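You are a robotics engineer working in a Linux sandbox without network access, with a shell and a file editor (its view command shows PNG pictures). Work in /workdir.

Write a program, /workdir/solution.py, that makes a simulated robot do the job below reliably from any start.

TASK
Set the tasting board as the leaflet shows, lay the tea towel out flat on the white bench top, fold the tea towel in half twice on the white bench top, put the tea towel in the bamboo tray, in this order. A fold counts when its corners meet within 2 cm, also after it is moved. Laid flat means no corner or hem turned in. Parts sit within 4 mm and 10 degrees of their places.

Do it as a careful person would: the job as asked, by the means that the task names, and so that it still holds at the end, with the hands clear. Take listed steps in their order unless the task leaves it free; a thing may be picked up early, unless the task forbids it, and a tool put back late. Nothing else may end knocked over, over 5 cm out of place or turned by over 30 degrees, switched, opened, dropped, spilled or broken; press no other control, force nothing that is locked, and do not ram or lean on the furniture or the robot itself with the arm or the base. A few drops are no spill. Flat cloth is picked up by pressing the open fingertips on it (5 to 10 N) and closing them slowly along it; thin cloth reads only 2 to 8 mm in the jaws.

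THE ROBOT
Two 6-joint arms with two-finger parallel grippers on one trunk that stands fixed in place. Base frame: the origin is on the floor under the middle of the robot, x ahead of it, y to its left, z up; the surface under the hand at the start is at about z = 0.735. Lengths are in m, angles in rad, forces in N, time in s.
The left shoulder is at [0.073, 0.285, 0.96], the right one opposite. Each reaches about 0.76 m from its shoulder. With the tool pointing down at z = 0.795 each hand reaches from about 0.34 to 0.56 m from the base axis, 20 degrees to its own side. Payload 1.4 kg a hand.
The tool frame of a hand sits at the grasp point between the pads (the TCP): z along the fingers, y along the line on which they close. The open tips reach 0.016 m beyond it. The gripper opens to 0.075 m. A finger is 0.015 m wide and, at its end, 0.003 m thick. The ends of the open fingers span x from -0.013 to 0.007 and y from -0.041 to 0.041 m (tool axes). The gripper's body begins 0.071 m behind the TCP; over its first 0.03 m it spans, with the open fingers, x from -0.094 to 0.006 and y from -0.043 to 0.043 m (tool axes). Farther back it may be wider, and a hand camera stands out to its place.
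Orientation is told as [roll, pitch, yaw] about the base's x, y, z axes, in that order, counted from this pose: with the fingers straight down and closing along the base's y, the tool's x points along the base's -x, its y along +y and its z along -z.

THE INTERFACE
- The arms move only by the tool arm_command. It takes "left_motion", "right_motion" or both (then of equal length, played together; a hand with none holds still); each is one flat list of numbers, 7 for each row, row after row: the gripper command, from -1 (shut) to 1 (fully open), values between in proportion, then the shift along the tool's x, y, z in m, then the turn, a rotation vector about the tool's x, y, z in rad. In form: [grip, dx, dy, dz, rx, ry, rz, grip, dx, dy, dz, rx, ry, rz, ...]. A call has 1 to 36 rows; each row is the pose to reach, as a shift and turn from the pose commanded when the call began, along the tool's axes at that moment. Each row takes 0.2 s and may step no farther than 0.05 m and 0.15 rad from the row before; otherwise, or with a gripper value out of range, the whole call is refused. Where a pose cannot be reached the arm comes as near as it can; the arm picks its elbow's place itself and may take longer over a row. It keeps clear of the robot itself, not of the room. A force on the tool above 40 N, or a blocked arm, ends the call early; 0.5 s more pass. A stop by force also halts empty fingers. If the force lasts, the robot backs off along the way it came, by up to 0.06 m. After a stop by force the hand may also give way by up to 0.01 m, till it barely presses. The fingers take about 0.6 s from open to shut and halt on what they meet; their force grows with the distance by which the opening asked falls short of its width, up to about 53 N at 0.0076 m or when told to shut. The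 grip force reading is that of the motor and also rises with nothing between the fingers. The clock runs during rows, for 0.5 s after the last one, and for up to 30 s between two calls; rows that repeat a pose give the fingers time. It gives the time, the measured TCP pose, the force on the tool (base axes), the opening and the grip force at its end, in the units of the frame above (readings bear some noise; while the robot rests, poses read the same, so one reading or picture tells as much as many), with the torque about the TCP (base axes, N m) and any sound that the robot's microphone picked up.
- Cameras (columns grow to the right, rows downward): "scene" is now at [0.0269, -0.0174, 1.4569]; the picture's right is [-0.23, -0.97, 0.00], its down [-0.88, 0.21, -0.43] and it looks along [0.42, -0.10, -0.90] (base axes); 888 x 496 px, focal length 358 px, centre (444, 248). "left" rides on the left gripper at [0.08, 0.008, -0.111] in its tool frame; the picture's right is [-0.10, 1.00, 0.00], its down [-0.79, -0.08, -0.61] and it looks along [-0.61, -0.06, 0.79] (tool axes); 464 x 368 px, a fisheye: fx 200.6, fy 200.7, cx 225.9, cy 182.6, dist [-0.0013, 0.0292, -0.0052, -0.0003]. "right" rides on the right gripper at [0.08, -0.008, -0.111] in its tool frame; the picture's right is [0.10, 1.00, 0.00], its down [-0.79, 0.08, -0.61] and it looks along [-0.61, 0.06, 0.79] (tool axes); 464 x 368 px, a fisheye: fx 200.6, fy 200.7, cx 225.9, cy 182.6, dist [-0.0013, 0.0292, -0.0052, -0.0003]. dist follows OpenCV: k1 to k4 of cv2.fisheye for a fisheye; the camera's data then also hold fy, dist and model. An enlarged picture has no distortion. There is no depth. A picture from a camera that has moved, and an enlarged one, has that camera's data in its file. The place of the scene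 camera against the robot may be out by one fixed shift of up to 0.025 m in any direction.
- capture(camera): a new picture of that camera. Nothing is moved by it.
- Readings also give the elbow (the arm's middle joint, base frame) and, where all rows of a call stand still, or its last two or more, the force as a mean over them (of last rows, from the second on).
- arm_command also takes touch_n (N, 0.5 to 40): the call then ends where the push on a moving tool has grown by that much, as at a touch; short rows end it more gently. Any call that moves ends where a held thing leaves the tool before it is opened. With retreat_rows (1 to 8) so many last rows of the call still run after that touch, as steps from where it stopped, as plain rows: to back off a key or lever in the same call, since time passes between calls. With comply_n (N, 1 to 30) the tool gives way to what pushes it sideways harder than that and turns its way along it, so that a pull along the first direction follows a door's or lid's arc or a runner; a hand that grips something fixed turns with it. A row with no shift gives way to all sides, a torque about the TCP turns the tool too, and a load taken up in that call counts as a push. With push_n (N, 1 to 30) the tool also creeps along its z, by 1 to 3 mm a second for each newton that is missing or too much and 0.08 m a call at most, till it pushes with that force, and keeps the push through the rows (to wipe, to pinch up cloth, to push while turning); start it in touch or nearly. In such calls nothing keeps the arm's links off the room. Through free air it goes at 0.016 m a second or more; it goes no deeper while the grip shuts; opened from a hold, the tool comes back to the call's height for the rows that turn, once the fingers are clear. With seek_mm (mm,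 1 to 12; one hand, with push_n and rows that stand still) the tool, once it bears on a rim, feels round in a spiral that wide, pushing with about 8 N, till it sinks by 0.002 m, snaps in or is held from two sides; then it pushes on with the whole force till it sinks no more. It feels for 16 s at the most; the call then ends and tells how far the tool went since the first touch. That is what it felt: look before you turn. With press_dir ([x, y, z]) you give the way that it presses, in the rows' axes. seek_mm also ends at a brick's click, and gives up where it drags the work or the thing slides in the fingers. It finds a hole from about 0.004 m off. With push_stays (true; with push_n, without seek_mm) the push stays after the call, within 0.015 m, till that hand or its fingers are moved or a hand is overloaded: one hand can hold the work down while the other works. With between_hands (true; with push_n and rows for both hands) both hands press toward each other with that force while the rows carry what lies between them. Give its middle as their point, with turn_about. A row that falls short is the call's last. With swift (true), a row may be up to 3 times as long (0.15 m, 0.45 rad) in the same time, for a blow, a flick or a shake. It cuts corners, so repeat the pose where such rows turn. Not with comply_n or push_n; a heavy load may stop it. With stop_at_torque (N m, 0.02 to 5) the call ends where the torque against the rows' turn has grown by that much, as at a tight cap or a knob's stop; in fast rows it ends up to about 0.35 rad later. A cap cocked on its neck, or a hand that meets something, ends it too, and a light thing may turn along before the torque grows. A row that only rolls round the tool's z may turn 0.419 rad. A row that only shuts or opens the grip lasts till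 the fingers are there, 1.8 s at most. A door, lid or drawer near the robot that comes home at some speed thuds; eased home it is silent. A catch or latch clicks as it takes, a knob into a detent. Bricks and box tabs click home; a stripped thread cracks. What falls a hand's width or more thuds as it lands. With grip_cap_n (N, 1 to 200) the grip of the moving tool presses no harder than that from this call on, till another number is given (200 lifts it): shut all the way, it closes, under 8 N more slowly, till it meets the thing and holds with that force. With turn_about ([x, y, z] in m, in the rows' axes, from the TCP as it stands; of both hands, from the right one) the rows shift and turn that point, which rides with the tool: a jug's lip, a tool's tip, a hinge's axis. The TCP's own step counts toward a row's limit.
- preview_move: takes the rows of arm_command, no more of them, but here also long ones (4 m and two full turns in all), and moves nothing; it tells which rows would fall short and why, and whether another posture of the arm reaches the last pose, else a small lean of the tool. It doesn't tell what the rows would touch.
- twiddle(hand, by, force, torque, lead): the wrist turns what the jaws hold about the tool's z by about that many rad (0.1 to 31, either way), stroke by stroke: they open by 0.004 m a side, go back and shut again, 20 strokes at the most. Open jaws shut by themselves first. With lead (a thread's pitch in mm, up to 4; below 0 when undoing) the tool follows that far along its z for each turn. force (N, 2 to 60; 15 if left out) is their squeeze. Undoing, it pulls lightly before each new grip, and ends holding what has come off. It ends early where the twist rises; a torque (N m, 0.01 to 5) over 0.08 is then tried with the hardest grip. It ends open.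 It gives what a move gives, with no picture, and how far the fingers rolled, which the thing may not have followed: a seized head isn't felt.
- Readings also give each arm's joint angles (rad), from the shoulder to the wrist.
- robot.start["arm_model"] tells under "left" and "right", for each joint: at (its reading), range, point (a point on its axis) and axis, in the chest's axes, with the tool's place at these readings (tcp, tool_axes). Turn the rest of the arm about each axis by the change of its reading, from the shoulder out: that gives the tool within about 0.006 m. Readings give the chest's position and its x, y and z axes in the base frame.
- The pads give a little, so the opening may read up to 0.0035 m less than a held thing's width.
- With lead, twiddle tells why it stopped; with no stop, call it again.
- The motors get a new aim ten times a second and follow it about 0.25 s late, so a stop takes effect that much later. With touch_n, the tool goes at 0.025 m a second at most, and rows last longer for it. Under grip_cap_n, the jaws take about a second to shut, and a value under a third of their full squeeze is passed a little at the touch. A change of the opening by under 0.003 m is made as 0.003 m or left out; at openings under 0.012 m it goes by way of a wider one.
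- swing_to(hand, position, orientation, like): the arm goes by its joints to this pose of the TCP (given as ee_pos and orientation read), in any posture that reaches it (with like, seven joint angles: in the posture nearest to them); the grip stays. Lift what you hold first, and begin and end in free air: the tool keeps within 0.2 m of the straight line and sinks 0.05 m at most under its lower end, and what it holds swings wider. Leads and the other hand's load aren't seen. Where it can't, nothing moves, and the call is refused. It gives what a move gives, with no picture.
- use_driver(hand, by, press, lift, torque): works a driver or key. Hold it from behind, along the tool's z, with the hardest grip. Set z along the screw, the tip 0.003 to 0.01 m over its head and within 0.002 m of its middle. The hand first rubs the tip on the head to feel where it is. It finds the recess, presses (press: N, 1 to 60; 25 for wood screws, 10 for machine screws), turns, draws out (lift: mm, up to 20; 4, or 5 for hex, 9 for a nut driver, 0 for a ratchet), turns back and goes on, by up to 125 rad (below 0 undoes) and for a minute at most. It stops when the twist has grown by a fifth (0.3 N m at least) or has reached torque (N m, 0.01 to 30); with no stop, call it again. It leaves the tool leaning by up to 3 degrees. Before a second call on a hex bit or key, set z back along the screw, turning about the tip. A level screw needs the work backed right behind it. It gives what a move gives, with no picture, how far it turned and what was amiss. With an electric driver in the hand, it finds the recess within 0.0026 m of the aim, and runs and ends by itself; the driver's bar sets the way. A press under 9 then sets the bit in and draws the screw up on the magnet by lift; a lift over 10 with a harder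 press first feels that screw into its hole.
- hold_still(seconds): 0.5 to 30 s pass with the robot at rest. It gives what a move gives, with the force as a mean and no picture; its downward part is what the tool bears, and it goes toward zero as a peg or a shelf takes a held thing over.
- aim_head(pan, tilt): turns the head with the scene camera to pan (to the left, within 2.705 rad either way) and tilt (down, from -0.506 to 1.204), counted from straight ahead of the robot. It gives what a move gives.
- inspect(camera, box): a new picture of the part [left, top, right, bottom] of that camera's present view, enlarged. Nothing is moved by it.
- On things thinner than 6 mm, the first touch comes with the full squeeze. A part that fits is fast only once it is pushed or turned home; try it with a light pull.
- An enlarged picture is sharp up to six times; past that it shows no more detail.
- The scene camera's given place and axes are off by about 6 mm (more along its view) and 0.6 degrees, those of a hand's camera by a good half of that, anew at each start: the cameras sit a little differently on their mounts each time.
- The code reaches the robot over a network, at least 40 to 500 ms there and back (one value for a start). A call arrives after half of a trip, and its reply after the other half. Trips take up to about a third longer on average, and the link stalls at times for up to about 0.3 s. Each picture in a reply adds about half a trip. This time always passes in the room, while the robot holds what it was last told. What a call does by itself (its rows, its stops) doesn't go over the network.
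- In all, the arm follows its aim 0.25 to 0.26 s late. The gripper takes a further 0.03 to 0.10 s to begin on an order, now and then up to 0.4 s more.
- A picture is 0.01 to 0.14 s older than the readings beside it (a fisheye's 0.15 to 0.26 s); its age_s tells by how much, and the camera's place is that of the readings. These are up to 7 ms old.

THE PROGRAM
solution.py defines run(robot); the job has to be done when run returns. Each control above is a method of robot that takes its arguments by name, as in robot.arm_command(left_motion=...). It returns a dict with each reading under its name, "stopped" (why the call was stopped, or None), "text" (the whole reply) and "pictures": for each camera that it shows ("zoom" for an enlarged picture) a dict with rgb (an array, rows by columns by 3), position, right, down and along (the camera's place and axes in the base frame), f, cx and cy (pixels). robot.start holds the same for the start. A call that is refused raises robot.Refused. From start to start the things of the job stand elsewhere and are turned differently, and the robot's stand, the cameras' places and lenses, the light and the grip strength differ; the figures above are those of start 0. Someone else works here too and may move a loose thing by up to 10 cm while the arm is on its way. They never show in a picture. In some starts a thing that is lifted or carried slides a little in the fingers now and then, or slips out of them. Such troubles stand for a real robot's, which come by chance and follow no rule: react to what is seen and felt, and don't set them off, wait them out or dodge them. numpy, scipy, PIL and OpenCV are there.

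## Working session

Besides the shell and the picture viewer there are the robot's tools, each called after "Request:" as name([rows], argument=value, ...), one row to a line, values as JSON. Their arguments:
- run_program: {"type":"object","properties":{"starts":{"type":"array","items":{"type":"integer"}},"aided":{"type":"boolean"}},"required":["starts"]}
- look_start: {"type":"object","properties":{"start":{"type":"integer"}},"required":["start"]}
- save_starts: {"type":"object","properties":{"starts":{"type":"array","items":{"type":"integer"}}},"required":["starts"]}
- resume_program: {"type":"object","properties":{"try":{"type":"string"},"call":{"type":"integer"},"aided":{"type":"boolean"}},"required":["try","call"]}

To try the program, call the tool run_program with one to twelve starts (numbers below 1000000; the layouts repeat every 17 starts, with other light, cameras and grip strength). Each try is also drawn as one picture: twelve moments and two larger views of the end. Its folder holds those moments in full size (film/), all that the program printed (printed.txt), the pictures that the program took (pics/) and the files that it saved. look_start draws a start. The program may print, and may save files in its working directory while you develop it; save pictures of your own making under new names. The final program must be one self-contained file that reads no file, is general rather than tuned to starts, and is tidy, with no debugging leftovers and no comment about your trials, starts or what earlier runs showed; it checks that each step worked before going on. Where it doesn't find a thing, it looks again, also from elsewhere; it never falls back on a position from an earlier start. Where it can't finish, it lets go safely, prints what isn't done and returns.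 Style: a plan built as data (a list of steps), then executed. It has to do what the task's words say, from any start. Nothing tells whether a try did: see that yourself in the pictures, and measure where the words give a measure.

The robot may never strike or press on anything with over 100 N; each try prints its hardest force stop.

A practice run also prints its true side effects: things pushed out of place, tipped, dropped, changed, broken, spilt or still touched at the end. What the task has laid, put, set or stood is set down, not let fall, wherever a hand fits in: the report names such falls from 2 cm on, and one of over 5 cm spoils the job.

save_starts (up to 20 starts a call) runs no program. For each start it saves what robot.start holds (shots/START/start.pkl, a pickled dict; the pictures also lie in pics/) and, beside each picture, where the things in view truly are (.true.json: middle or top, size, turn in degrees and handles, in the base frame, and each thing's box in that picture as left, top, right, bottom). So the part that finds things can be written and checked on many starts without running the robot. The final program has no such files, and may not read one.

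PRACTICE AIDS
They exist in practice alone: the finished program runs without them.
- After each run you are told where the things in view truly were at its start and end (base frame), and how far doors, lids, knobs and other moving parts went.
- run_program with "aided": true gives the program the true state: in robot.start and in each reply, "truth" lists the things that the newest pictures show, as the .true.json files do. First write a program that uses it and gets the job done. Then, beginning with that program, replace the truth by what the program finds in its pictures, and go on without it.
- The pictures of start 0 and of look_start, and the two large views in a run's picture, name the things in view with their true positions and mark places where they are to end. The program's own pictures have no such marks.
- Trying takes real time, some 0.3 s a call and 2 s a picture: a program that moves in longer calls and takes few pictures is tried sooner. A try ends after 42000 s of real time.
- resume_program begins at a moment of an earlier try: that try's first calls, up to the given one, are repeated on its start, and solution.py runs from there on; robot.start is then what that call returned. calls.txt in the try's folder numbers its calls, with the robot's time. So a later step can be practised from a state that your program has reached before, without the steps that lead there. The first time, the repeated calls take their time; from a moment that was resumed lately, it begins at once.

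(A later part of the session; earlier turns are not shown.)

```bash
cd /workdir; cat src/f_world.py src/h_cloth.py
```

```text
# ---------------------------------------------------------------- what is where

BRISK = {"pace": 0.044, "turn": 0.135}
OPEN_HAND = hand_balls(0.05)
PATIENCE = 12000.0  # seconds after which the towel is not laid out anew


def parked(hand):
    return Pose(np.array([0.06, 0.56 * SIDES[hand], 0.97]), tool_axes(1.5 * SIDES[hand]))


def part_blocks(part):
    pose, kind = upright(part.pose.p, part.pose.yaw), part.kind
    base = pose.p[2]
    if kind is LID:
        return [Block(pose, np.zeros(2), kind.radius, base + 0.013), Block(pose, np.zeros(2), 0.007, base + kind.height)]
    blocks = [Block(pose, np.zeros(2), kind.radius, base + kind.height)]
    if kind is POT:
        blocks.append(Block(pose, np.array([0.048, 0.0]), 0.005, base + 0.045))
    return blocks


class Job:
    """The robot and what is known of the bench."""

    def __init__(self, robot):
        self.rig = Rig(robot)
        self.scene = self.board_view = None  # the last pictures of the whole bench and of the board
        self.bench = self.board = self.leaflet = self.tray = None
        self.placed = {}  # by seat name: the part's pose in the board's axes
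        self.loose, self.cloth_blocks = [], []
        self.held = {}  # by hand: the part in it, posed in the tool's axes
        self.tuned = set()  # the hands whose cameras have been set against their fingers
        self.offsets = {}  # by hand: its offset as set by the board or the tray, and at each good pinch since then
        self.failed = []  # ways of taking hold that came to nothing
        self.misses = dict.fromkeys(SIDES, 0)  # by hand: how many pinches in a row it has missed
        self.outer = {}  # by hand that holds the towel's edge: the side of the outer finger along the tool's y
        self.place = None  # where the towel is laid out; x points away from the robot
        self.folds = []  # for each fold, the way from the loose edges to its crease
        self.lays = 0  # how often the towel has been lifted to open it
        self.setbacks = 0  # how many of these lays in a row came to nothing
        self.mended = {}  # by the number of a flaw in the towel: how large it was at the last try to mend it
        self.turned_over = False  # whether it lies as it was turned over, with its far hem turned in
        self.chance = np.random.default_rng(0)

    def has_time(self):
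        return self.rig.state["clock"] < PATIENCE

    def blocks(self, without=None, tray_open=False):
        blocks = [*ROBOT_BLOCKS, Block(self.board, BOARD_HALF, 0.0, BOARD_Z)]
        if self.leaflet:
            blocks.append(self.leaflet)
        if self.tray and tray_open:
            wall = upright([TRAY_HALF[0] - 0.004, 0, 0])
            blocks += [Block(self.tray @ upright([0, 0, 0], side * np.pi / 2) @ wall, np.array([0.004, TRAY_HALF[1]]), 0.0,
                             TRAY_RIM_Z) for side in range(4)]
        elif self.tray:
            blocks.append(Block(self.tray, TRAY_HALF, 0.0, TRAY_RIM_Z))
        return blocks + [block for part in self.on_board() + self.loose if part is not without
                         for block in part_blocks(part)]

    def on_board(self):
        return [Part(seat.kind, self.board @ self.placed[seat.name]) for seat in SEATS if seat.name in self.placed]

    def in_open(self, point, margin):
        """Whether a point is on the bench, and neither on nor behind the leaflet."""
        behind = self.leaflet and beyond_edge(self.leaflet.pose @ upright([0.3, 0, 0]),
                                              self.leaflet.half + [0.31, 0.1], point) < 0
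        return beyond_edge(self.bench, BENCH_HALF, point) < -margin and not behind

    def over(self, hand, pose, z, least=0.05):
        """A pose at a height over another, drawn in till it is in reach and clear of the leaflet."""
        pose = drawn_in(self.rig, hand, pose.at_height(z), least)
        for _ in range(24 if self.leaflet else 0):
            if Room([self.leaflet]).gap(pose, OPEN_HAND) > 0.02:
                break
            pose = pose.shifted(-0.005 * at(heading(facing_out(hand, pose.p)), 0))
        return pose

    def round_to(self, hand, a, b):
        """The way of an empty hand between two poses well over the bench."""
        return [self.over(hand, pose, pose.p[2], 0.0) for pose in way_round(self.rig, hand, a, b)]

    def rising(self, hand):
        """The way that lifts an empty hand well over the things on the bench."""
        pose = self.rig.pose(hand)
        return [self.over(hand, pose, z) for z in (0.83, 0.9) if z > pose.p[2] + 0.015] or [pose]

    def park(self, wanted=SIDES):
        """Takes the arms out of the scene camera's view."""
        rig = self.rig
        hands = [hand for hand in wanted if norm(rig.pose(hand).p - parked(hand).p) > 0.05]
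        for hand in [hand for hand in hands if hand not in self.held and rig.opening[hand] < 0.001]:
            rig.grip([hand], 0.036)
        for hand in [hand for hand in hands if not rig.elbow_up(hand)]:
            rig.swing(hand, parked(hand))
            hands.remove(hand)
        ways = {hand: self.rising(hand) for hand in hands}
        if ways:
            rig.move({hand: way + self.round_to(hand, way[-1], parked(hand)) for hand, way in ways.items()}, **BRISK)
        for hand in [hand for hand in wanted if hand in rig.unsure]:
            rig.swing(hand, parked(hand))

    def way_to(self, hand, pose):
        """The way of an empty hand to well over a pose."""
        up = self.rising(hand)
        return up + self.round_to(hand, up[-1], self.over(hand, pose, max(pose.p[2], 0.9), 0.3))

    def parted(self, poses):
        """Poses of the hands, moved aside toward their shoulders as far as it takes for them to rise and turn freely."""
        balls, room = hand_balls(0.04), Room(self.blocks())
        for _ in range(15 if len(poses) > 1 else 0):
            if self.rig.gap(poses, balls) > 0.05:
                break
            steps = {hand: pose.shifted(0.01 * at(unit((shoulder(hand) - pose.p)[:2] + [0.25, 0]), 0))
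                     for hand, pose in poses.items()}
            poses = {hand: step if room.gap(step, balls) > 0.015 and self.rig.slack(hand, step) > 0.02 else poses[hand]
                     for hand, step in steps.items()}
        return poses

    def come_to(self, goals, opening):
        """Brings empty hands down to poses from above."""
        rig, aside = self.rig, self.parted(goals)
        rig.move({hand: self.way_to(hand, pose) for hand, pose in aside.items()}, opening, **BRISK)
        rig.move({hand: [self.over(hand, pose, max(pose.p[2], 0.84), 0.02), pose] + [goals[hand]] * (aside is not goals)
                  for hand, pose in aside.items()})

    def survey(self):
        """Looks the bench over with the arms out of the way; gives the picture."""
        rig = self.rig
        self.park()
        view = self.scene = rig.look("scene")
        if self.tray is None:
            tray, score = find_tray(view, WORK_MIDDLE, 0.75, [])
            self.tray = levelled(tray, BENCH_Z) if score > 0.75 else None
        board, close = board_in_scene(rig, view, self.tray)
        if self.board is None:
            rig.shift_camera("scene", [view, close], UP * (BOARD_Z - board.p[2]))
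            board = board.at_height(BOARD_Z)
            self.bench = find_bench(view, robot_mask(rig, view))
            self.placed = {seat.name: seat.place for seat in seats_filled(close, board)}
        else:
            board = Pose(close.on_level(close.project(board.p), BOARD_Z), board.R)
        self.board, self.board_view = levelled(board, BOARD_Z), close
        self.leaflet = find_leaflet(view, self.bench, self.board) or self.leaflet
        others = [block for block in (Block(self.board, BOARD_HALF, 0.0, BOARD_Z), self.leaflet) if block]
        tray, score = find_tray(view, WORK_MIDDLE, 0.75, others)
        if score > 0.55:
            self.tray = levelled(tray, BENCH_Z)
        self.cloth_blocks = self.heap_blocks(view)
        self.loose = self.loose_parts(view) if len(self.placed) < len(SEATS) else []
        dbg("survey", self.board.p, np.degrees(self.board.yaw), list(self.placed), *[(p.kind.name, p.pose.p.round(3).tolist()) for p in self.loose])
        return view

    def heap_blocks(self, view):
        """Posts that stand for the crumpled towel."""
        chart = Chart(WORK_MIDDLE, 0.6, 0.005, BENCH_Z + 0.01)
        cloth = (chart.draw(view, is_cloth(view)) > 0.5) & (beyond_edge(self.bench, BENCH_HALF, chart.points) < -0.02)
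        depth = ndimage.distance_transform_edt(opened(cloth, 1))[::4, ::4] * chart.cell
        return [Block(upright(point), np.zeros(2), 0.011, BENCH_Z + min(0.02 + inset, 0.055))
                for point, inset in zip(chart.points[::4, ::4][depth > 0], depth[depth > 0])]

    def loose_parts(self, view):
        parts = []
        for kind in (POT, LID, CUP):
            for spot in spots_of(kind, view, WORK_MIDDLE, 0.75):
                taken = any(norm(spot - part.pose.p[:2]) < 0.033 for part in self.on_board() + parts)
                if taken or not self.in_open(spot, 0.005):
                    continue
                base = BOARD_Z - 0.002 if beyond_edge(self.board, BOARD_HALF, spot) < 0 else BENCH_Z
                middle = view.on_level(view.project(at(spot, BENCH_Z + 0.7 * kind.height)), base + 0.7 * kind.height)
                close = self.rig.zoom("scene", view, middle + 0.065 * np.concatenate([np.eye(3), -np.eye(3)]))
                fit = fit_part(kind.edges, close, upright(at(middle, base)), [0.005, 0.005, 0.0005], 0.01)
                if fit.share > 0.5:
                    pose = spout_turn(close, fit.pose, np.arange(-3.1, 3.2, 0.1)) if kind is POT else fit.pose
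                    parts.append(Part(kind, levelled(pose, base)))
                else:
                    dbg("not a", kind.name, spot, fit.share)
        return parts

    def hand_view(self, hand):
        """A picture by a hand's camera, whose place is set against the fingertips at the first chance."""
        rig = self.rig
        view = rig.look(hand)
        if hand not in self.tuned and hand not in self.held and rig.width(hand) > 0.03:
            tool = rig.pose(hand)
            fit = fit_pose([view], lambda eye, reach: finger_edges(rig.width(hand)), tool,
                           [0.004, 0.004, 0.004, 0, 0, 0], [0.006, 0.004, 0.002, 0.001])
            dbg("fingers", hand, tool.inverse()(fit.pose.p), fit.share)
            if fit.share > 0.7:
                rig.shift_camera(hand, [view], tool.p - fit.pose.p)
                self.tuned.add(hand)
        return view

    def finger_mask(self, hand, view):
        tool = self.rig.pose(hand)
        return view.covered([tool(cloud) for cloud in finger_clouds(self.rig.width(hand))], 2).astype(np.float32)

    def sight_board(self, hand, view, parts=()):
        """Sets a hand right by the board as its camera sees it; True if the board is not where it was."""
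        hidden = np.maximum(not_board(view), view.covered([part.pose(part.kind.body) for part in parts], 3))
        seen = sight_slab(view, self.board, BOARD_HALF, board_edges, hidden)
        moved = norm(seen.p - self.board.p) > 0.035 or abs(wrap(seen.yaw - self.board.yaw)) > 0.17
        if moved:
            self.board = levelled(seen, BOARD_Z)
        self.rig.register(hand, [view], seen, self.board)
        self.offsets[hand] = [self.rig.offset[hand]]
        return moved

    def sight_tray(self, hand, view):
        """Sets a hand right by the tray as its camera sees it."""
        rim = self.tray.at_height(TRAY_RIM_Z)
        seen = sight_slab(view, rim, TRAY_HALF, tray_edges, not_board(view))
        if norm(seen.p - rim.p) > 0.04:
            raise Trouble("the tray isn't where it was")
        self.rig.register(hand, [view], seen, rim)
        self.offsets[hand] = [self.rig.offset[hand]]

    def stray(self, hand):
        """How far a hand's offset is from its usual one."""
        return self.rig.offset[hand] - np.median(self.offsets[hand], 0)


def sight_slab(view, guess, half, edges, hidden):
    """The pose of the board or the tray in a picture by a hand's camera."""
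    def fitted(start, reaches):
        return fit_pose([view], edges, start, [0.012, 0.012, 0.008, 0.04, 0.04, 0.08],
                        [*reaches, 0.006, 0.003, 0.002, 0.001], [hidden])

    fit = fitted(guess, [])
    if fit.share < 0.75:
        chart = Chart(guess.p, 0.27, 0.004, guess.p[2])
        rough, _ = find_slab(chart, wood_evidence(view, chart), half, guess.yaw + np.arange(-0.6, 0.61, 0.06))
        fit = max(fit, *(fitted(start, reaches) for start in (guess, rough) for reaches in ([0.012], [0.02, 0.012])),
                  key=lambda f: f.share)
    dbg("slab seen", (fit.pose.p - guess.p) * 1e3, np.degrees(rotvec(fit.pose.R @ guess.R.T)), fit.share)
    if fit.share < 0.5:
        raise Trouble("the hand's camera doesn't show the board or the tray clearly")
    return fit.pose
# ---------------------------------------------------------------- seeing the towel

TOWEL_SIDE = 0.292
SQUARE = np.array([[-1, -1], [1, -1], [1, 1], [-1, 1]])  # near right, far right, far left, near left

# Where the towel falls short of lying flat: the point that it should reach, the way out to there, how far that is,
# and at a corner how much of its tip is missing or stands up.
Gap = namedtuple("Gap", "point way size cut")
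# A point of the towel's outline, the directions of its two legs, and how much it looks like a corner of the hem.
Corner = namedtuple("Corner", "point back ahead trust index")


def cloth_points(view, bench):
    """The places on the bench that the towel covers in a picture by the scene camera."""
    chart = Chart(WORK_MIDDLE, 0.75, 0.004)
    mask = (chart.draw(view, is_cloth(view)) > 0.5) & (beyond_edge(bench, BENCH_HALF, chart.points) < 0.02)
    found = blobs(closed(opened(mask, 1), 3), 0.003 / chart.cell ** 2)
    if not found:
        raise Trouble("the tea towel isn't in view")
    return chart.points[found[0]]


def fit_line(points):
    """The middle of points, the direction of their line from the first to the last, and their spread about it."""
    middle = points.mean(0)
    _, spread, axes = np.linalg.svd(points - middle, full_matrices=False)
    return middle, axes[0] * np.sign(axes[0] @ (points[-1] - points[0])), spread[1] / math.sqrt(len(points))


def cross(a, b):
    return a[..., 0] * b[..., 1] - a[..., 1] * b[..., 0]


class Cloth:
    """The towel in an enlarged picture, drawn from above. line: its outline, counterclockwise, 1 mm a step."""

    def __init__(self, view, points, z=BENCH_Z + 0.001):
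        low, high = points.min(0), points.max(0)
        self.chart = chart = Chart((low + high) / 2, (high - low).max() / 2 + 0.04, 0.001, z)
        teal = chart.draw(view, np.maximum(view.teal, 0))
        self.mask = ndimage.binary_fill_holes(blobs(teal > 0.4 * np.median(teal[opened(teal > 0.05, 2)]), 100)[0])
        self.shade = np.log(chart.draw(view, view.light) + 0.02)
        self.depth = ndimage.distance_transform_edt(self.mask).astype(np.float32) * chart.cell
        self.area = self.mask.sum() * chart.cell ** 2
        self.middle = chart.points[self.mask].mean(0)[:2]
        line = ndimage.gaussian_filter1d(chart.place(outline(self.mask)), 1.2, axis=0, mode="wrap")
        if cv2.contourArea(line.astype(np.float32), True) < 0:
            line = line[::-1]
        run = np.concatenate([[0], np.cumsum(norm(np.roll(line, -1, 0) - line))])
        steps = np.arange(0, run[-1], 0.001)
        self.line = np.stack([np.interp(steps, run[:-1], column, period=run[-1]) for column in line.T], 1)

    def inset(self, point, depth):
        """The nearest place to a point that lies so far inside the outline."""
        places = self.chart.points[np.abs(self.depth - depth) < self.chart.cell][:, :2]
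        return places[np.argmin(norm(places - point))]

    def depth_at(self, points):
        return self.chart.read(self.depth, points)

    def edge_toward(self, point, way):
        """Where the outline is met, going this way from a point inside it."""
        points = point + np.outer(np.arange(0, TOWEL_SIDE, 0.0005), way)
        return points[np.argmax(self.depth_at(points) < 0.0005)]

    def stretch(self, first, last):
        """The outline's points from one index to another."""
        return self.line[np.arange(first, last, 1 if last > first else -1) % len(self.line)]

    def corners(self):
        """The points where the outline turns sharply outward."""
        back, ahead = (unit(np.roll(self.line, k, 0) - self.line) for k in (10, -10))
        angles = np.arctan2(cross(ahead, back), np.sum(ahead * back, 1)) % (2 * np.pi)
        sharpest = (angles == ndimage.minimum_filter1d(angles, 25, mode="wrap")) & (angles < 2.5)
        return [max((self.corner_at(index, *legs) for legs in itertools.permutations((30, 30, 12), 2)), key=lambda c: c.trust)
                for index in np.flatnonzero(sharpest)]

    def corner_at(self, index, behind, before):
        """A hem's corner is square and sharp, has straight legs and lies flat, so that it is evenly lit."""
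        a, back, bent_a = fit_line(self.stretch(index - 3, index - behind))
        b, ahead, bent_b = fit_line(self.stretch(index + 3, index + before))
        tip = self.line[index]
        angle = math.atan2(cross(ahead, back), ahead @ back)
        meeting = a + back * cross(b - a, ahead) / cross(back, ahead) if 0.3 < angle < 2.6 else tip + 0.01
        wedge = np.linspace(0.25e-3, 1e-3, 8)
        shade = self.chart.read(self.shade, tip + wedge[:, None, None] * behind * back + wedge[:, None] * before * ahead)
        flaws = np.array([(angle - np.pi / 2) / 0.2, (bent_a + bent_b) / 0.0014, norm(meeting - tip) / 0.003,
                          shade.std() / 0.06, float(behind != before)])
        return Corner(meeting if norm(meeting - tip) < 0.004 else tip, back, ahead, 1 / (1 + flaws @ flaws / 2), index)

    def bow(self, a, b):
        """How far the outline from one corner on to another strays from the straight line between them."""
        points = self.stretch(a.index, a.index + (b.index - a.index) % len(self.line))
        return np.abs(cross(points - a.point, unit(b.point - a.point))).max()

    def edge_near(self, point, reach):
        """The outline round a point, with that point as its origin."""
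        along = lifted(unit(np.roll(self.line, -3, 0) - np.roll(self.line, 3, 0)), 0.0)
        edge = Edge(lifted(self.line - point[:2], 0.0), along, np.cross(along, UP), "teal", 0.03)
        return part_of(edge, (norm(edge.points) < reach) & (np.arange(len(along)) % 3 == 0))

    def box(self):
        """The smallest rectangle round the outline: its corners, counterclockwise."""
        corners = cv2.boxPoints(cv2.minAreaRect(self.line.astype(np.float32))).astype(float)
        return corners if cv2.contourArea(corners.astype(np.float32), True) > 0 else corners[::-1]

    def quad(self):
        """The corners, counterclockwise, where the lines along the outline's four sides meet."""
        box, lines = self.box(), []
        for a, b in zip(box, np.roll(box, -1, 0)):
            share, inset = (self.line - a) @ (b - a) / norm(b - a) ** 2, cross(unit(b - a), self.line - a)
            points = self.line[(np.abs(share - 0.5) < 0.38) & (inset < 0.03)].astype(np.float32)
            fit = cv2.fitLine(points, cv2.DIST_L1, 0, 1e-5, 1e-4)[:, 0] if len(points) > 20 else [*unit(b - a), *a]
            lines.append(np.reshape(fit, (2, 2)).astype(float))
        return np.array([p + u * cross(q - p, v) / cross(u, v) for (u, p), (v, q) in zip(np.roll(lines, 1, 0), lines)])

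    def square(self, yaw, turned_in=None):
        """The corners that the towel would have if it lay flat, in the order of SQUARE for a heading near yaw.

        turned_in is the number of a side whose hem is known to be turned in."""
        points, box = self.line[::5], self.box()
        yaw += wrap(4 * (bearing(box[1] - box[0]) - yaw)) / 4

        def corners(values):
            turn, shear = yaw + 5 * values[2], 3 * values[3]
            return values[:2] + TOWEL_SIDE / 2 * SQUARE @ [heading(turn + shear), heading(turn + np.pi / 2 - shear)]

        def cost(values):
            outside = -insets(corners(values), points)
            touch = np.exp(-(outside.max(0) / 0.004) ** 2) * (outside.argmax(0) != turned_in)
            return (np.clip(outside.max(0) / 0.004 - 0.5, 0, 3) ** 2 - touch).mean() + (values[3] / 0.05) ** 2

        starts = [np.append(box[np.argmax(box @ offset)] - offset, [0, 0]) for offset in corners(np.zeros(4))]
        fits = [minimize(cost, start, method="Nelder-Mead", options={
            "initial_simplex": start + 0.005 * np.eye(5, 4), "xatol": 2e-4, "fatol": 1e-3}) for start in starts]
        return corners(min(fits, key=lambda fit: fit.fun).x)

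    def gaps(self, square):
        """The gaps at the four corners of a square, then at three stretches of each of its sides."""
        gaps, sides = [], unit(np.roll(square, -1, 0) - square)
        for point, before, after in zip(square, np.roll(sides, 1, 0), sides):
            nearest, axes = self.line[np.argmin(norm(self.line - point))], np.array([before, -after])
            reached = (self.line[norm(self.line - nearest) < 0.03] @ axes.T).max(0)
            shade = self.shade[(norm(self.chart.points[..., :2] - nearest) < 0.022) & (self.depth > 0.002)]
            cut = max(self.misses([np.linalg.solve(axes, reached)])[0], min(0.055 * shade.std(), 0.013))
            gaps.append(Gap(point, unit(point - nearest + 0.012 * unit(before - after)), self.shortfalls([point])[0], cut))
        for middle, side in zip(middles_of(square), sides):
            for point in middle + np.outer([-0.075, 0.0, 0.075], side):
                size = np.median(self.shortfalls(point + np.outer(np.linspace(-0.04, 0.04, 9), side)))
                gaps.append(Gap(point, -across(side), size, 0.0))
        return gaps

    def shortfalls(self, points):
        """How far points lie outside the outline."""
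        return self.misses(points) * (self.depth_at(np.asarray(points)) < 0.0005)

    def misses(self, points):
        """How far points lie from the outline."""
        return norm(np.asarray(points)[:, None] - self.line).min(1)


def sides_of(polygon):
    return norm(np.roll(polygon, -1, 0) - polygon)


def middles_of(polygon):
    return (polygon + np.roll(polygon, -1, 0)) / 2


def insets(polygon, points):
    """How far points lie inside each side of a counterclockwise polygon."""
    return cross(unit(np.roll(polygon, -1, 0) - polygon)[:, None], points - polygon[:, None])
```

```bash
cd /workdir/dev; cat hook.py x2.py x8.py variants.py build.py lib.py ed.py
```

```text
import time as _time, pickle as _pickle, traceback as _tb
np.set_printoptions(precision=3,suppress=True,linewidth=200)
_log=open('dbg.txt','w'); _S=dict(n=0,rig=None,t0=_time.time(),views=[])
def _towel():
    t=[x for x in _S.get('truth') or [] if x['name']=='tea towel' and 'own_corners' in x]; return t[0] if t else None
def dbg(*a):
    if a and isinstance(a[0],str) and a[0]=='TRUE':
        t=_towel(); r=_S['rig']
        if not t: return
        C=np.array(t['own_corners']); _S.setdefault('marks',[]).append(dict(n=_S['n'],tag=a[1],C=C,open=t.get('lies_open'),top=t['top_z'],tools={h:tuple(r.pose(h)) for h in SIDES},w={h:r.width(h) for h in SIDES}))
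        a=a+(t.get('lies_open'),t['top_z'],(C*1000).round().astype(int).tolist(),*[(h[0],(tips_of(r.pose(h))*1000).round().astype(int).tolist(),round(r.width(h)*1000,1)) for h in SIDES if r.pose(h).p[0]>0.1])
    r=_S['rig']; t=r.state.get('clock',0) if r else 0
    print(f"{_S['n']:4d} {t:6.1f}",*[np.round(x,4) if isinstance(x,(float,np.ndarray,np.floating)) else x for x in a],file=_log,flush=True)
_call=Rig.call
def _c(self,tool,**k):
    _S['rig']=self; r=_call(self,tool,**k); _S['n']+=1
    if _S['n']==1: _S['t0']=_time.time()
    if tool=='arm_command':
        _S.setdefault('calls',[]).append(dict(n=_S['n'],k=k,aim={h:tuple(self.aim[h]) for h in SIDES},st={a:b for a,b in r.items() if a not in('pictures','truth')}))
        if r['stopped'] or 'out of reach' in r['text']: dbg('STOP',(r['stopped'] or '')[:80],*[(h[0],self.pose(h).p.round(3).tolist(),r[h+'_contact_force']) for h in SIDES],'gap %.3f'%arms_gap({h:self.reading(h) for h in SIDES},hand_balls(0.03)))
    if r.get('truth') is not None: _S['truth']=r['truth']
    return r
Rig.call=_c
_view=Rig.view
def _v(self,camera,picture,white=None):
    v=_view(self,camera,picture,white)
    _S['views'].append(dict(n=_S['n'],cam=camera,pic={k:(cv2.imencode('.png',x)[1] if k=='rgb' else x) for k,x in picture.items()},white=v.white,pose=tuple(v.pose),truth=_S.get('truth'),tools={h:tuple(self.pose(h)) for h in SIDES},state={k:x for k,x in self.state.items() if k not in('pictures','text','truth','arm_model')}))
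    return v
Rig.view=_v
_print=print
def print(*a,**k):
    if 'file' not in k:
        dbg('PRINT',*a)
        if str(a[0]).startswith('lay the towel out flat:'): return
    _print(*a,**k)
_run=run
def run(robot):
    try: globals().get('main',_run)(robot)
    except Exception:
        dbg(_tb.format_exc()); _print(_tb.format_exc()[-600:])
    finally:
        _pickle.dump(_S['views'],open('views.pkl','wb')); _pickle.dump(_S.get('marks',[]),open('marks.pkl','wb')); _pickle.dump(_S.get('calls',[]),open('calls.pkl','wb')); _print('real',int(_time.time()-_S['t0']),'clock',_S['rig'].state.get('clock'),'calls',_S['n'])
import os
START=int(os.getcwd().rsplit('start',1)[1].split('_')[0]) if 'start' in os.getcwd() else 0
RUN=int(os.path.basename(os.getcwd())[:3]) if 'start' in os.getcwd() else 0
V=dict(crease_in=0.005,last=True,rows=12,press2=0.0,peek=False,rise=0.0,hold=1.0,dip=0.03,crimp=(0.042,0.022),iron_end=0.005,backs=(0.006,0.025),neat=0.025,under=0.045,hover=0.004,over=0.048,folds=[],f1={},f2={},tea=True,skip=0,stop=99,limit=8500,spare=1500,redo=6)
VARIANTS={}
exec(open('/workdir/dev/variants.py').read())
V.update(VARIANTS.get(START,{})); V.update(VARIANTS.get(('run',RUN),{}))
class TimeUp(Exception): pass
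_look=look_at_towel
def look_at_towel(job,layers=1):
    c=_look(job,layers)
    if 'start' in os.getcwd() and _time.time()-_S['t0']>V['limit']: raise TimeUp
    return c
def mismatch():
    t=_towel()
    if not t: return None,np.zeros(6,int)
    C=np.array(t['own_corners']); return t,(np.sort(norm(C[:,None]-C)[np.triu_indices(4,1)])*1000).round().astype(int)
def report(job,name,ok):
    if ok and name in('fold_once','fold_again'): _look(job,2*len(job.folds))
    t,d=mismatch()
    if t:
        z=(np.array(t['own_corners'])[:,2]*1000-735).round().astype(int)
        txt=f"{name[:7]} {'' if ok else 'FAILED'} {t.get('lies_open')} {z if name=='spread' else d[:2] if d[-1]>200 else d[-3:]} L{job.lays} t{_time.time()-_S['t0']:.0f}"
        print(txt) if name in('spread','fold_once','fold_again','check_tray') else dbg('PRINT',txt)
    return d
def main(robot):
    job=Job(robot); dbg('V',START,V); number=0; redo=V['redo']; names=[s.name for s in PLAN]
    while number<len(PLAN) and number<=V['stop']:
        step=PLAN[number]
        if step.action is place_part and not V['tea']: number+=1; continue
        dbg('STEP',step.name)
        try:
            ok=carry_out(job,step)
            d=report(job,step.action.__name__,ok) if 5<number<14 else None
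        except TimeUp: print('time up in',step.name,job.lays); break
        except Exception: print('BUG',_tb.format_exc()[-300:]); dbg(_tb.format_exc()); ok=False
        if ok and step.action is fold_once and d[1]>30: ok=False
        if step.action is check_board: dbg('BOARD',list(job.placed)); len(job.placed)<5 and print('board',list(job.placed)); ok=False
        if ok or step.action is place_part: number+=1
        elif number and redo and _time.time()-_S['t0']<V['limit']-V['spare']: redo-=1; number=6; job.lays=0
        else: break
def restore():
    K=_pickle.load(open(f'/workdir/dev/keep_{V["src"]}.pkl','rb')); return K
def sums(i0):
    M=_S.get('marks',[])[i0:]; g={m['tag']:m for m in M}
    if 'pressed' in g and 'shut' in g and 'hung' in g and 'out' in g:
        p=g['pressed']; T=Pose(*p['tools']['left']); u=unit(T.R[:2,1]); s=np.sign((p['C'][:,:2]-T.p[:2])@u)
        f=lambda a:np.round(a*1000).astype(int).tolist()
        return f"from{f(np.abs((p['C'][:,:2]-T.p[:2])@u)*s)} in{f(-s*((g['shut']['C']-p['C'])[:,:2]@u))} w{[round(w*1e3,1) for w in g['shut']['w'].values()]} tip{[round((tips_of(Pose(*t))[2]-BENCH_Z)*1e3) for t in g['shut']['tools'].values()]} z{f(g['hung']['C'][:,2]-BENCH_Z)}"
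    return ''
def main(robot):
    job=Job(robot); K=restore(); rig=job.rig
    rig.offset.update(K['offset']); rig.twist.update(K['twist']); rig.camera_shift.update(K['shift']); job.tuned=set(SIDES); job.sighted=set(SIDES)
    Job.loose_parts=lambda s,v:[]
    job.survey(); job.placed={x.name:x.place for x in SEATS}; job.place=choose_place(job); job.folds=[np.array(f,float) for f in V['folds']]
    for step in [next(s for s in PLAN if s.action.__name__==a) for a in V['steps']]:
        dbg('STEP',step.name); i0=len(_S.get('marks',[]))
        try: ok=carry_out(job,step)
        except TimeUp: print('time up'); break
        report(step.action.__name__,ok)
        if not ok: break
    if V['last']: look_at_towel(job,4)
if START%2: V['f1']=dict(openings=(0.043,0.043),gathered=0.0)
VARIANTS={172:dict(stop=3),192:dict(stop=5)}
"""build.py [final | extra.py ...]: joins src/ into solution.py"""
import sys,glob,re
src='\n\n'.join(open(f).read() for f in sorted(glob.glob('/workdir/src/*.py')))
if sys.argv[1:]==['final']:
    src=re.sub(r'(?m)^ *(else:\n *)?dbg\(.*\n(?= *\S|\n)',lambda m:'',src) if False else src
    src=re.sub(r'(?m)^( *)else:\n\1    dbg\(.*\n(?!\1    )','',src)
    src=re.sub(r'(?m)^ *dbg\(.*\n','',src)
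else:
    src+='\n\n'+open('/workdir/dev/hook.py').read()+''.join('\n\n'+open(f).read() for f in sys.argv[1:])
compile(src,'solution.py','exec')
open('/workdir/solution.py','w').write(src); print(len(src.splitlines()),'lines')

import ast as _ast, collections as _c
_t=_ast.parse(''.join(open(f).read()+'\n' for f in sorted(__import__('glob').glob('/workdir/src/*.py'))))
_n=[x.name for x in _t.body if isinstance(x,(_ast.FunctionDef,_ast.ClassDef))]+[t.id for x in _t.body if isinstance(x,_ast.Assign) for T in x.targets for t in _ast.walk(T) if isinstance(t,_ast.Name)]
_d=[k for k,v in _c.Counter(_n).items() if v>1]
assert not _d,('DUPLICATE NAMES',_d)
import glob as _g
def dbg(*a): print('   #',*[np.round(x,4) if isinstance(x,(float,np.ndarray,np.floating)) else x for x in a])
for _f in sorted(_g.glob('/workdir/src/*.py')):
    exec(compile(open(_f).read(),_f,'exec'))
import pickle,sys,glob
sys.path.insert(0,'/workdir')
from mont import mont
np.set_printoptions(precision=4,suppress=True,linewidth=170)
def bgr(v): return np.clip(v.rgb[...,::-1]*200,0,255).astype(np.uint8).copy()
def dots(im,uv,c=(0,0,255),r=1):
    for p in np.asarray(uv).reshape(-1,2):
        if np.all(np.abs(p)<5000): cv2.circle(im,(int(round(p[0]*16)),int(round(p[1]*16))),int(r*16),c,-1,cv2.LINE_AA,4)
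    return im
def tr(e,name): return [t for t in e['truth'] if t['name']==name and 'centre' in t]
def views(run):
    V=pickle.load(open(glob.glob(f'/workdir/runs/{run}')[0]+'/views.pkl','rb')); return {e['n']:e for e in V}
def view_of(e):
    p=dict(e['pic']); p['rgb']=cv2.imdecode(p['rgb'],-1); v=View(p,e['white']); v.pose=Pose(*e['pose']); return v
def edit(p,*pairs):
    p='/workdir/'+p; s=open(p).read()
    for a,b in pairs:
        assert s.count(a)==1,(p,a[:60],s.count(a))
        s=s.replace(a,b)
    open(p,'w').write(s)
def cut(p,a,b,new=''):
    p='/workdir/'+p; s=open(p).read(); i=s.index(a); j=s.index(b,i) if b else len(s); open(p,'w').write(s[:i]+new+s[j:])
```

```bash
cd /workdir/dev; cat r2.py; python3 r2.py 062 | cut -c1-150 | head -150
```

```text
import sys,re,glob
# r2.py RUN [from to]: compact round table
for d in sorted(glob.glob('/workdir/runs/'+sys.argv[1]+'*')):
    lo,hi=(int(sys.argv[2]),int(sys.argv[3])) if len(sys.argv)>3 else (0,99999)
    print('==',d.split('/')[-1],end='')
    for l in open(d+'/dbg.txt'):
        w=l.split()
        if len(w)<3 or not w[0].isdigit() or not lo<=int(w[0])<=hi: continue
        if w[2]=='TRUE' and w[3]=='look':
            C=eval(re.search(r'\[\[.*?\]\]',l).group(0)); print(f"\n{w[0]} {w[4]} t{round(float(w[5])*1000-735)} z{','.join(str(c[2]-735) for c in C)}",end=' ')
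        elif w[2]=='GAPS': print(w[3][0],' '.join(w[4:8]),''.join(x if max(map(int,x[1:].split(',')))>5 else '|' for x in w[8:12]),end=' ')
        elif w[2]=='LAY': print('>'+{'lay_out':'L','turn_over':'T'}.get(w[3],w[3])+{'0.011':'c','0.024':'h','0.038':'H'}.get(w[4],' '+w[4]),end=' ')
        elif w[2]=='MEND': print('>M'+w[3],end=' ')
        elif w[2]=='BACK': print('b'+str(int(float(w[3])*1000)),end=' ')
        elif w[2]=='PRINT': print('!'+' '.join(w[3:]).split(': ')[-1][:32],end=' ')
        elif w[2]=='STEP' and 'towel' in l: print('#'+''.join(x[0] for x in w[3:]),end=' ')
    print()
== 062_start221#lttof 
269 0.32 t44 z1,1,1,1 >Lc b25 
300 0.69 t43 z1,14,1,2 >Lc !the fingers didn't catch the tow 
331 0.73 t51 z1,7,3,1 >Lc !the fingers didn't catch the tow 
371 0.77 t28 z1,1,2,2 >Lc b6 
406 1.0 t9 z1,1,3,2 F 1/2 1/3 0/3 1/1 |||| !spread 1.0 [1 1 3 2] L4 t1079 #fttih 
409 1.0 t9 z1,1,3,2 
457 0.51 t12 z1,1,9,1 !fold_on 0.51 [4 8] L4 t1305 
460 0.51 t12 z1,1,9,1 !press_c 0.51 [4 8] L4 t1383 #tttl 
486 0.51 t11 z1,1,9,1 !turn_le 0.51 [4 7] L4 t1458 #fttiha 
501 0.51 t11 z1,2,8,1 
548 0.26 t22 z6,7,3,6 !fold_ag 0.26 [ 8 11 13] L4 t1783 #tttttt 
551 0.26 t22 z6,7,3,6 !turn_to 0.26 [ 8 11 14] L4 t1852 #pttitt 
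566 0.26 t22 z6,7,3,6 !put_in_ 0.27 [ 8 8 11] L4 t1986 #cttitt 
591 0.27 t22 z11,13,7,11 !check_t 0.27 [ 8 8 11] L4 t1992 #lttof 
596 0.27 t22 z11,13,7,11 >from_tray 0 
620 0.19 t41 z1,2,1,1 >L bring 
638 0.2 t33 z1,3,1,1 >Lc b25 
675 0.4 t34 z1,3,1,13 >Lc b25 
714 0.93 t21 z10,4,8,1 F 5/5 30/29 0/2 68/27 |||0,0,21|18,0,0 >Lc !the fingers didn't catch the tow 
743 0.9 t20 z3,4,8,1 F 5/5 31/26 2/3 73/27 |||0,4,30|23,2,0 >Lc b25 
780 0.98 t16 z3,6,8,1 F 4/3 26/28 0/3 6/7 |||| >M1 
814 0.97 t10 z3,6,8,1 F 4/4 28/26 0/3 6/6 |||| >Th 
845 0.84 t26 z2,9,9,26 T 31/30 35/1 41/2 0/2 ||38,39,40|| >M0 
874 0.84 t12 z2,9,9,6 T 15/3 35/1 42/2 1/3 ||38,40,41|| >Lh b6 
905 0.97 t15 z1,1,1,9 F 13/4 4/6 3/4 5/5 |||| !spread 0.97 [1 1 1 9] L7 t3698 #fttih 
908 0.97 t15 z1,1,1,9 
946 0.51 t14 z12,14,2,1 !fold_on 0.51 [5 8] L7 t3880 
949 0.51 t14 z12,14,2,1 !press_c 0.51 [6 7] L7 t3957 #tttl 
975 0.51 t14 z12,14,2,1 !turn_le 0.5 [4 7] L7 t4034 #fttiha 
990 0.5 t14 z12,13,2,1 
1030 0.25 t30 z1,2,5,7 !fold_ag 0.25 [15 15 19] L7 t4307 #tttttt 
1033 0.25 t30 z1,2,5,7 !turn_to 0.25 [15 16 20] L7 t4359 #pttitt 
1048 0.25 t30 z1,2,6,7 !put_in_ 0.25 [14 15 16] L7 t4480 #cttitt 
1073 0.25 t35 z6,5,13,11 !check_t 0.25 [14 15 16] L7 t4486 #lttof 
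1078 0.25 t35 z6,5,13,11 >from_tray 0 
1102 0.21 t34 z3,6,1,1 >L bring 
1119 0.22 t31 z5,6,1,1 >L bring 
1136 0.22 t28 z6,6,1,1 >L bring 
1153 0.22 t27 z5,6,1,1 >L bring 
1170 0.22 t27 z5,6,1,1 >L bring 
1187 0.22 t26 z6,6,2,1 >L bring 
1204 0.23 t25 z5,6,3,1 >L bring 
1221 0.23 t25 z5,6,4,1 >Lc b6 
1253 0.37 t31 z2,3,1,1 >Lc b6 
1292 0.45 t26 z16,2,18,2 >Lc b25 
1330 0.44 t36 z16,5,14,1 >Lc b25 
1360 0.45 t30 z14,1,7,2 >Lc b25 
1398 0.5 t30 z15,6,5,2 >Lc !the fingers didn't catch the tow 
1429 0.51 t26 z11,6,5,1 >Lc !the fingers didn't catch the tow 
1463 0.52 t26 z9,7,7,1 !time up in lay the towel out fla 
== 062_start222#lttof 
332 0.33 t47 z1,1,1,1 >L bring 
350 0.33 t47 z1,1,1,1 >Lc b6 
391 0.49 t48 z1,8,1,1 >Lc b6 
426 0.52 t21 z1,13,1,1 >Lc b25 
462 0.94 t15 z7,1,1,2 F 7/2 2/2 13/4 13/8 ||3,4,6|| !spread 0.94 [7 1 1 2] L4 t1352 #fttih 
465 0.94 t15 z7,1,1,2 
509 0.51 t15 z10,1,9,1 !fold_on 0.51 [14 38] L4 t1619 #lttof 
512 0.51 t15 z10,1,9,1 >Lc b25 
548 0.5 t26 z10,1,8,1 >Lc b6 
584 0.51 t27 z11,1,8,1 >Lc b25 
619 0.46 t36 z13,9,7,1 >Lc b25 
654 0.48 t35 z13,2,8,1 >Lc !the fingers didn't catch the tow 
685 0.48 t33 z11,3,5,1 >Lc !the fingers didn't catch the tow 
716 0.49 t32 z11,3,5,1 >Lc b6 
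750 0.97 t12 z1,12,9,1 F 4/3 0/2 2/6 5/5 |||| !spread 0.97 [ 1 12 9 1] L7 t2894 #fttih 
753 0.97 t12 z1,12,9,1 
797 0.5 t13 z1,4,7,3 !fold_on 0.5 [ 3 68] L7 t3124 #lttof 
800 0.5 t13 z1,4,7,3 >Lc b6 
837 0.48 t29 z3,3,4,2 >Lc !the fingers didn't catch the tow 
870 0.47 t30 z3,3,5,2 >Lc !the fingers didn't catch the tow 
903 0.48 t30 z3,3,5,2 >Lc b25 
938 0.45 t25 z3,3,8,3 >Lc b25 
974 0.46 t34 z2,1,5,4 >Lc !the fingers didn't catch the tow 
1005 0.46 t33 z11,1,4,2 >Lc !the fingers didn't catch the tow 
1043 0.47 t33 z2,1,5,9 >Lc b6 
1078 0.95 t21 z3,21,5,4 F 3/3 17/10 3/3 14/13 ||8,6,1|| >M1 
1109 0.97 t22 z3,22,5,2 F 2/3 6/9 2/4 15/14 |||| >M3 
1138 0.96 t14 z3,1,5,3 F 2/2 6/9 2/4 18/9 |||| >M3 
1167 0.96 t14 z3,1,5,3 F 3/2 6/9 2/4 17/9 |||| >Th 
1198 0.8 t15 z7,8,1,11 T 6/7 41/2 55/14 2/4 ||50,56,55|| >Lh !the fingers didn't catch the tow 
1236 0.78 t15 z6,8,1,11 T 6/7 40/2 64/13 2/4 ||50,59,62|| >Lh !the fingers didn't catch the tow 
1280 0.79 t15 z6,8,1,11 T 6/6 39/2 67/13 1/3 ||50,60,64|6,0,0| >Lh !the fingers didn't catch the tow 
1315 0.79 t15 z6,8,1,11 T 6/6 39/2 67/13 1/3 ||50,60,64|| >Lc !the force on the tool passed its 
1348 0.79 t15 z6,8,1,11 T 6/6 39/2 67/13 2/3 ||50,60,64|6,0,0| >Lc !the fingers didn't catch the tow 
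1396 0.79 t18 z6,12,1,12 T 7/8 40/2 64/13 2/2 ||48,57,59|| >Lh !the fingers didn't catch the tow 
1442 0.79 t18 z6,12,1,12 T 7/8 39/2 64/13 2/2 ||48,57,59|| >Lh !the fingers didn't catch the tow 
1489 0.79 t18 z6,12,1,12 T 7/8 40/2 64/13 2/2 ||48,57,59|| >Lh !the fingers didn't catch the tow 
1533 0.79 t18 z6,12,1,12 T 7/8 40/2 64/13 2/2 ||48,57,59|| >Lc !the force on the tool passed its 
1579 0.79 t18 z6,12,1,12 T 7/8 40/2 64/13 2/2 ||48,57,59|| >Lc !the fingers didn't catch the tow 
1614 0.77 t18 z6,13,1,12 T 15/8 41/2 63/13 8/3 ||49,57,60||0,1,12 >Lh !the fingers didn't catch the tow 
1667 0.77 t18 z6,13,1,12 T 15/8 41/2 63/13 8/3 ||49,57,60||0,1,11 >Lh !the fingers didn't catch the tow 
1711 0.77 t17 z6,12,1,11 T 9/8 46/2 67/13 6/3 ||53,62,64|| >Lh !the fingers didn't catch the tow 
1762 0.77 t17 z6,12,1,11 T 9/8 46/2 67/13 6/3 ||53,62,64|| >Lc !the fingers didn't catch the tow 
1808 0.77 t17 z6,12,1,11 T 8/8 46/3 67/13 6/3 ||53,62,64|| >Lh !the fingers didn't catch the tow 
1859 0.77 t17 z6,12,1,11 T 9/8 46/3 67/13 6/3 ||53,62,64|| >Lh !the fingers didn't catch the tow 
1905 0.77 t17 z6,12,1,11 T 8/8 46/2 67/13 6/3 ||53,62,64|| >Lh !the fingers didn't catch the tow 
1947 0.77 t17 z6,12,1,11 T 9/8 46/3 67/13 6/3 ||53,62,64|| >Lc !the fingers didn't catch the tow 
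1993 0.77 t17 z6,12,1,11 T 8/8 44/3 66/13 6/3 ||52,60,63|| >Lh !the fingers didn't catch the tow 
2035 0.77 t17 z6,12,1,11 T 8/8 44/3 66/13 6/3 ||52,60,63|| >Lh !the fingers didn't catch the tow 
2100 0.77 t17 z6,12,1,11 T 8/8 43/3 66/13 6/3 ||52,60,63|| >Lh !the fingers didn't catch the tow 
2135 0.77 t17 z6,12,1,11 T 8/8 44/3 66/13 6/3 ||52,60,63|| >Lc !the fingers didn't catch the tow 
2181 0.78 t17 z6,12,1,11 !time up in lay the towel out fla 
== 062_start223#lttof 
287 0.31 t43 z1,1,1,1 >Lc b25 !the left hand's way is out of re 
320 0.34 t47 z1,1,16,9 >Lc b6 
367 0.55 t31 z1,1,1,19 >Lc !the fingers didn't catch the tow 
392 0.58 t29 z1,1,1,19 >Lc !the fingers didn't catch the tow 
426 0.61 t27 z1,1,1,19 >Lc !the fingers didn't catch the tow 
453 0.63 t28 z1,1,1,19 >Lc !the fingers didn't catch the tow 
482 0.63 t28 z1,1,1,19 >Lc b6 
513 0.94 t17 z1,1,1,1 F 1/1 26/12 3/4 8/6 |2,5,13||| >M6 
532 0.95 t15 z1,1,1,1 F 6/3 16/9 3/3 7/7 |||| >M1 
577 0.96 t14 z1,1,1,1 F 4/3 29/27 3/3 7/7 |||| >Th 
608 0.8 t16 z3,1,3,3 T 1/2 52/2 40/2 0/1 ||52,52,49|| >Lh b25 
639 0.84 t31 z2,1,1,11 F 72/13 0/3 0/6 25/5 ||||32,42,54 >Lc !the fingers didn't catch the tow 
666 0.84 t28 z1,1,1,12 F 68/21 0/3 0/7 24/5 |7,7,0|||26,33,44 >Lc !the fingers didn't catch the tow 
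693 0.9 t22 z1,2,1,7 F 41/6 3/5 9/6 11/4 ||||12,16,24 >M15 
696 0.9 t22 z1,2,1,7 F 15/6 28/5 15/8 6/3 ||22,17,12|| >M7 
699 0.9 t22 z1,2,1,7 F 40/6 4/5 8/7 12/4 ||||12,16,24 >M14 
718 0.93 t18 z1,3,1,7 F 29/4 4/5 9/7 5/5 ||||2,5,13 >M15 
741 0.94 t15 z1,3,1,7 F 23/5 3/5 9/7 4/3 ||||1,2,8 >Th 
774 0.83 t16 z5,9,1,3 T 2/4 44/2 43/1 9/7 ||42,42,44|| >Lh b25 
805 0.87 t23 z1,1,1,1 F 20/6 3/3 2/4 47/12 ||||39,34,32 >M13 
826 0.92 t19 z1,1,1,1 F 8/5 3/3 2/4 33/10 ||||27,20,17 >M13 !the arm was blocked (arm near th !the right hand's way is out of r 
852 0.91 t19 z1,1,1,1 F 8/5 3/3 2/4 39/13 ||||29,21,17 >M13 !the arm was blocked (arm near th 
877 0.9 t18 z1,1,1,1 F 8/6 3/2 2/4 46/13 ||||34,22,17 >M13 !the arm was blocked (arm near th 
902 0.9 t18 z1,1,1,1 F 8/6 3/3 2/4 46/13 ||||34,22,16 >M13 !the arm was blocked (arm near th 
927 0.9 t18 z1,1,1,1 F 8/6 3/3 2/4 47/13 ||||34,22,16 >M13 !the arm was blocked (arm near th 
952 0.9 t18 z1,1,1,1 F 8/6 3/3 2/4 46/13 ||||34,23,16 >M13 !the arm was blocked (arm near th 
977 0.9 t18 z1,1,1,1 F 8/6 3/3 2/4 46/13 ||||34,22,17 >M13 !the arm was blocked (arm near th 
1002 0.9 t18 z1,1,1,1 F 8/6 3/2 2/4 46/13 ||||34,23,17 >M13 
1005 0.9 t18 z1,1,1,1 F 8/6 3/3 2/4 46/13 ||||35,22,17 >M14 
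1026 0.94 t19 z1,1,1,1 F 4/4 2/3 2/4 37/13 ||||25,10,3 >M13 
1029 0.94 t19 z1,1,1,1 F 4/4 2/3 2/4 37/13 ||||25,10,3 >M3 
1060 0.93 t16 z1,1,1,1 F 4/5 1/3 2/4 36/13 ||||27,15,7 >M14 
1081 0.94 t17 z1,1,1,1 F 3/4 1/2 2/4 35/13 ||||23,9,3 >Th 
1114 0.79 t19 z1,2,3,2 T 1/2 57/13 62/13 1/2 ||56,50,51|| >Lh b6 
1145 0.98 t10 z4,3,1,9 F 0/3 1/3 3/6 1/2 |||| !spread 0.98 [4 3 1 9] L15 t4013 #fttih 
1148 0.98 t10 z4,3,1,9 
1196 0.5 t11 z3,1,3,10 !fold_on 0.5 [7 8] L15 t4267 
1199 0.5 t11 z3,1,3,10 !press_c 0.5 [7 9] L15 t4351 #tttl 
1226 0.5 t10 z3,1,3,10 !turn_le 0.51 [6 9] L15 t4421 #fttiha 
1241 0.51 t11 z3,1,3,11 
1302 0.31 t28 z1,1,2,2 !fold_ag 0.31 [69 82 87] L15 t603 #tttttt 
1305 0.31 t28 z1,1,2,2 !the corners of the folded towel  !turn_to FAILED 0.31 [69 82 87] L #lttof 
1308 0.31 t28 z1,1,2,2 >Lc b25 !the left hand's way is out of re !the force on the tool passed its 
1355 0.29 t35 z1,9,1,1 >Lc b25 
1397 0.43 t36 z1,11,1,12 >Lc b6 Traceback (most recent call last):
  File "/workdir/dev/r2.py", line 10, in <module>
    C=eval(re.search(r'\[\[.*?\]\]',l).group(0)); print(f"\n{w[0]} {w[4]} t{round(float(w[5])*1000-735)} z{','.join(str(c[2]-735) for c in C)}",end=' ')
                                                  ~~~~~^^^^^^^^^^^^^^^^^^^^^^^^^^^^^^^^^^^^^^^^^^^^^^^^^^^^^^^^^^^^^^^^^^^^^^^^^^^^^^^^^^^^^^^^^^^^^^^^^
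BrokenPipeError: [Errno 32] Broken pipe
```

```bash
cd /workdir; ls runs | tail -15; df -h . | tail -1
```

```text
060_start220
061_start172
061_start192
062_start221
062_start222
062_start223
062_start224
062_start225
062_start226
062_start227
062_start228
062_start229
062_start232
062_start235
062_start236
/dev/vda        252G  3.1G   79G   4% /
```

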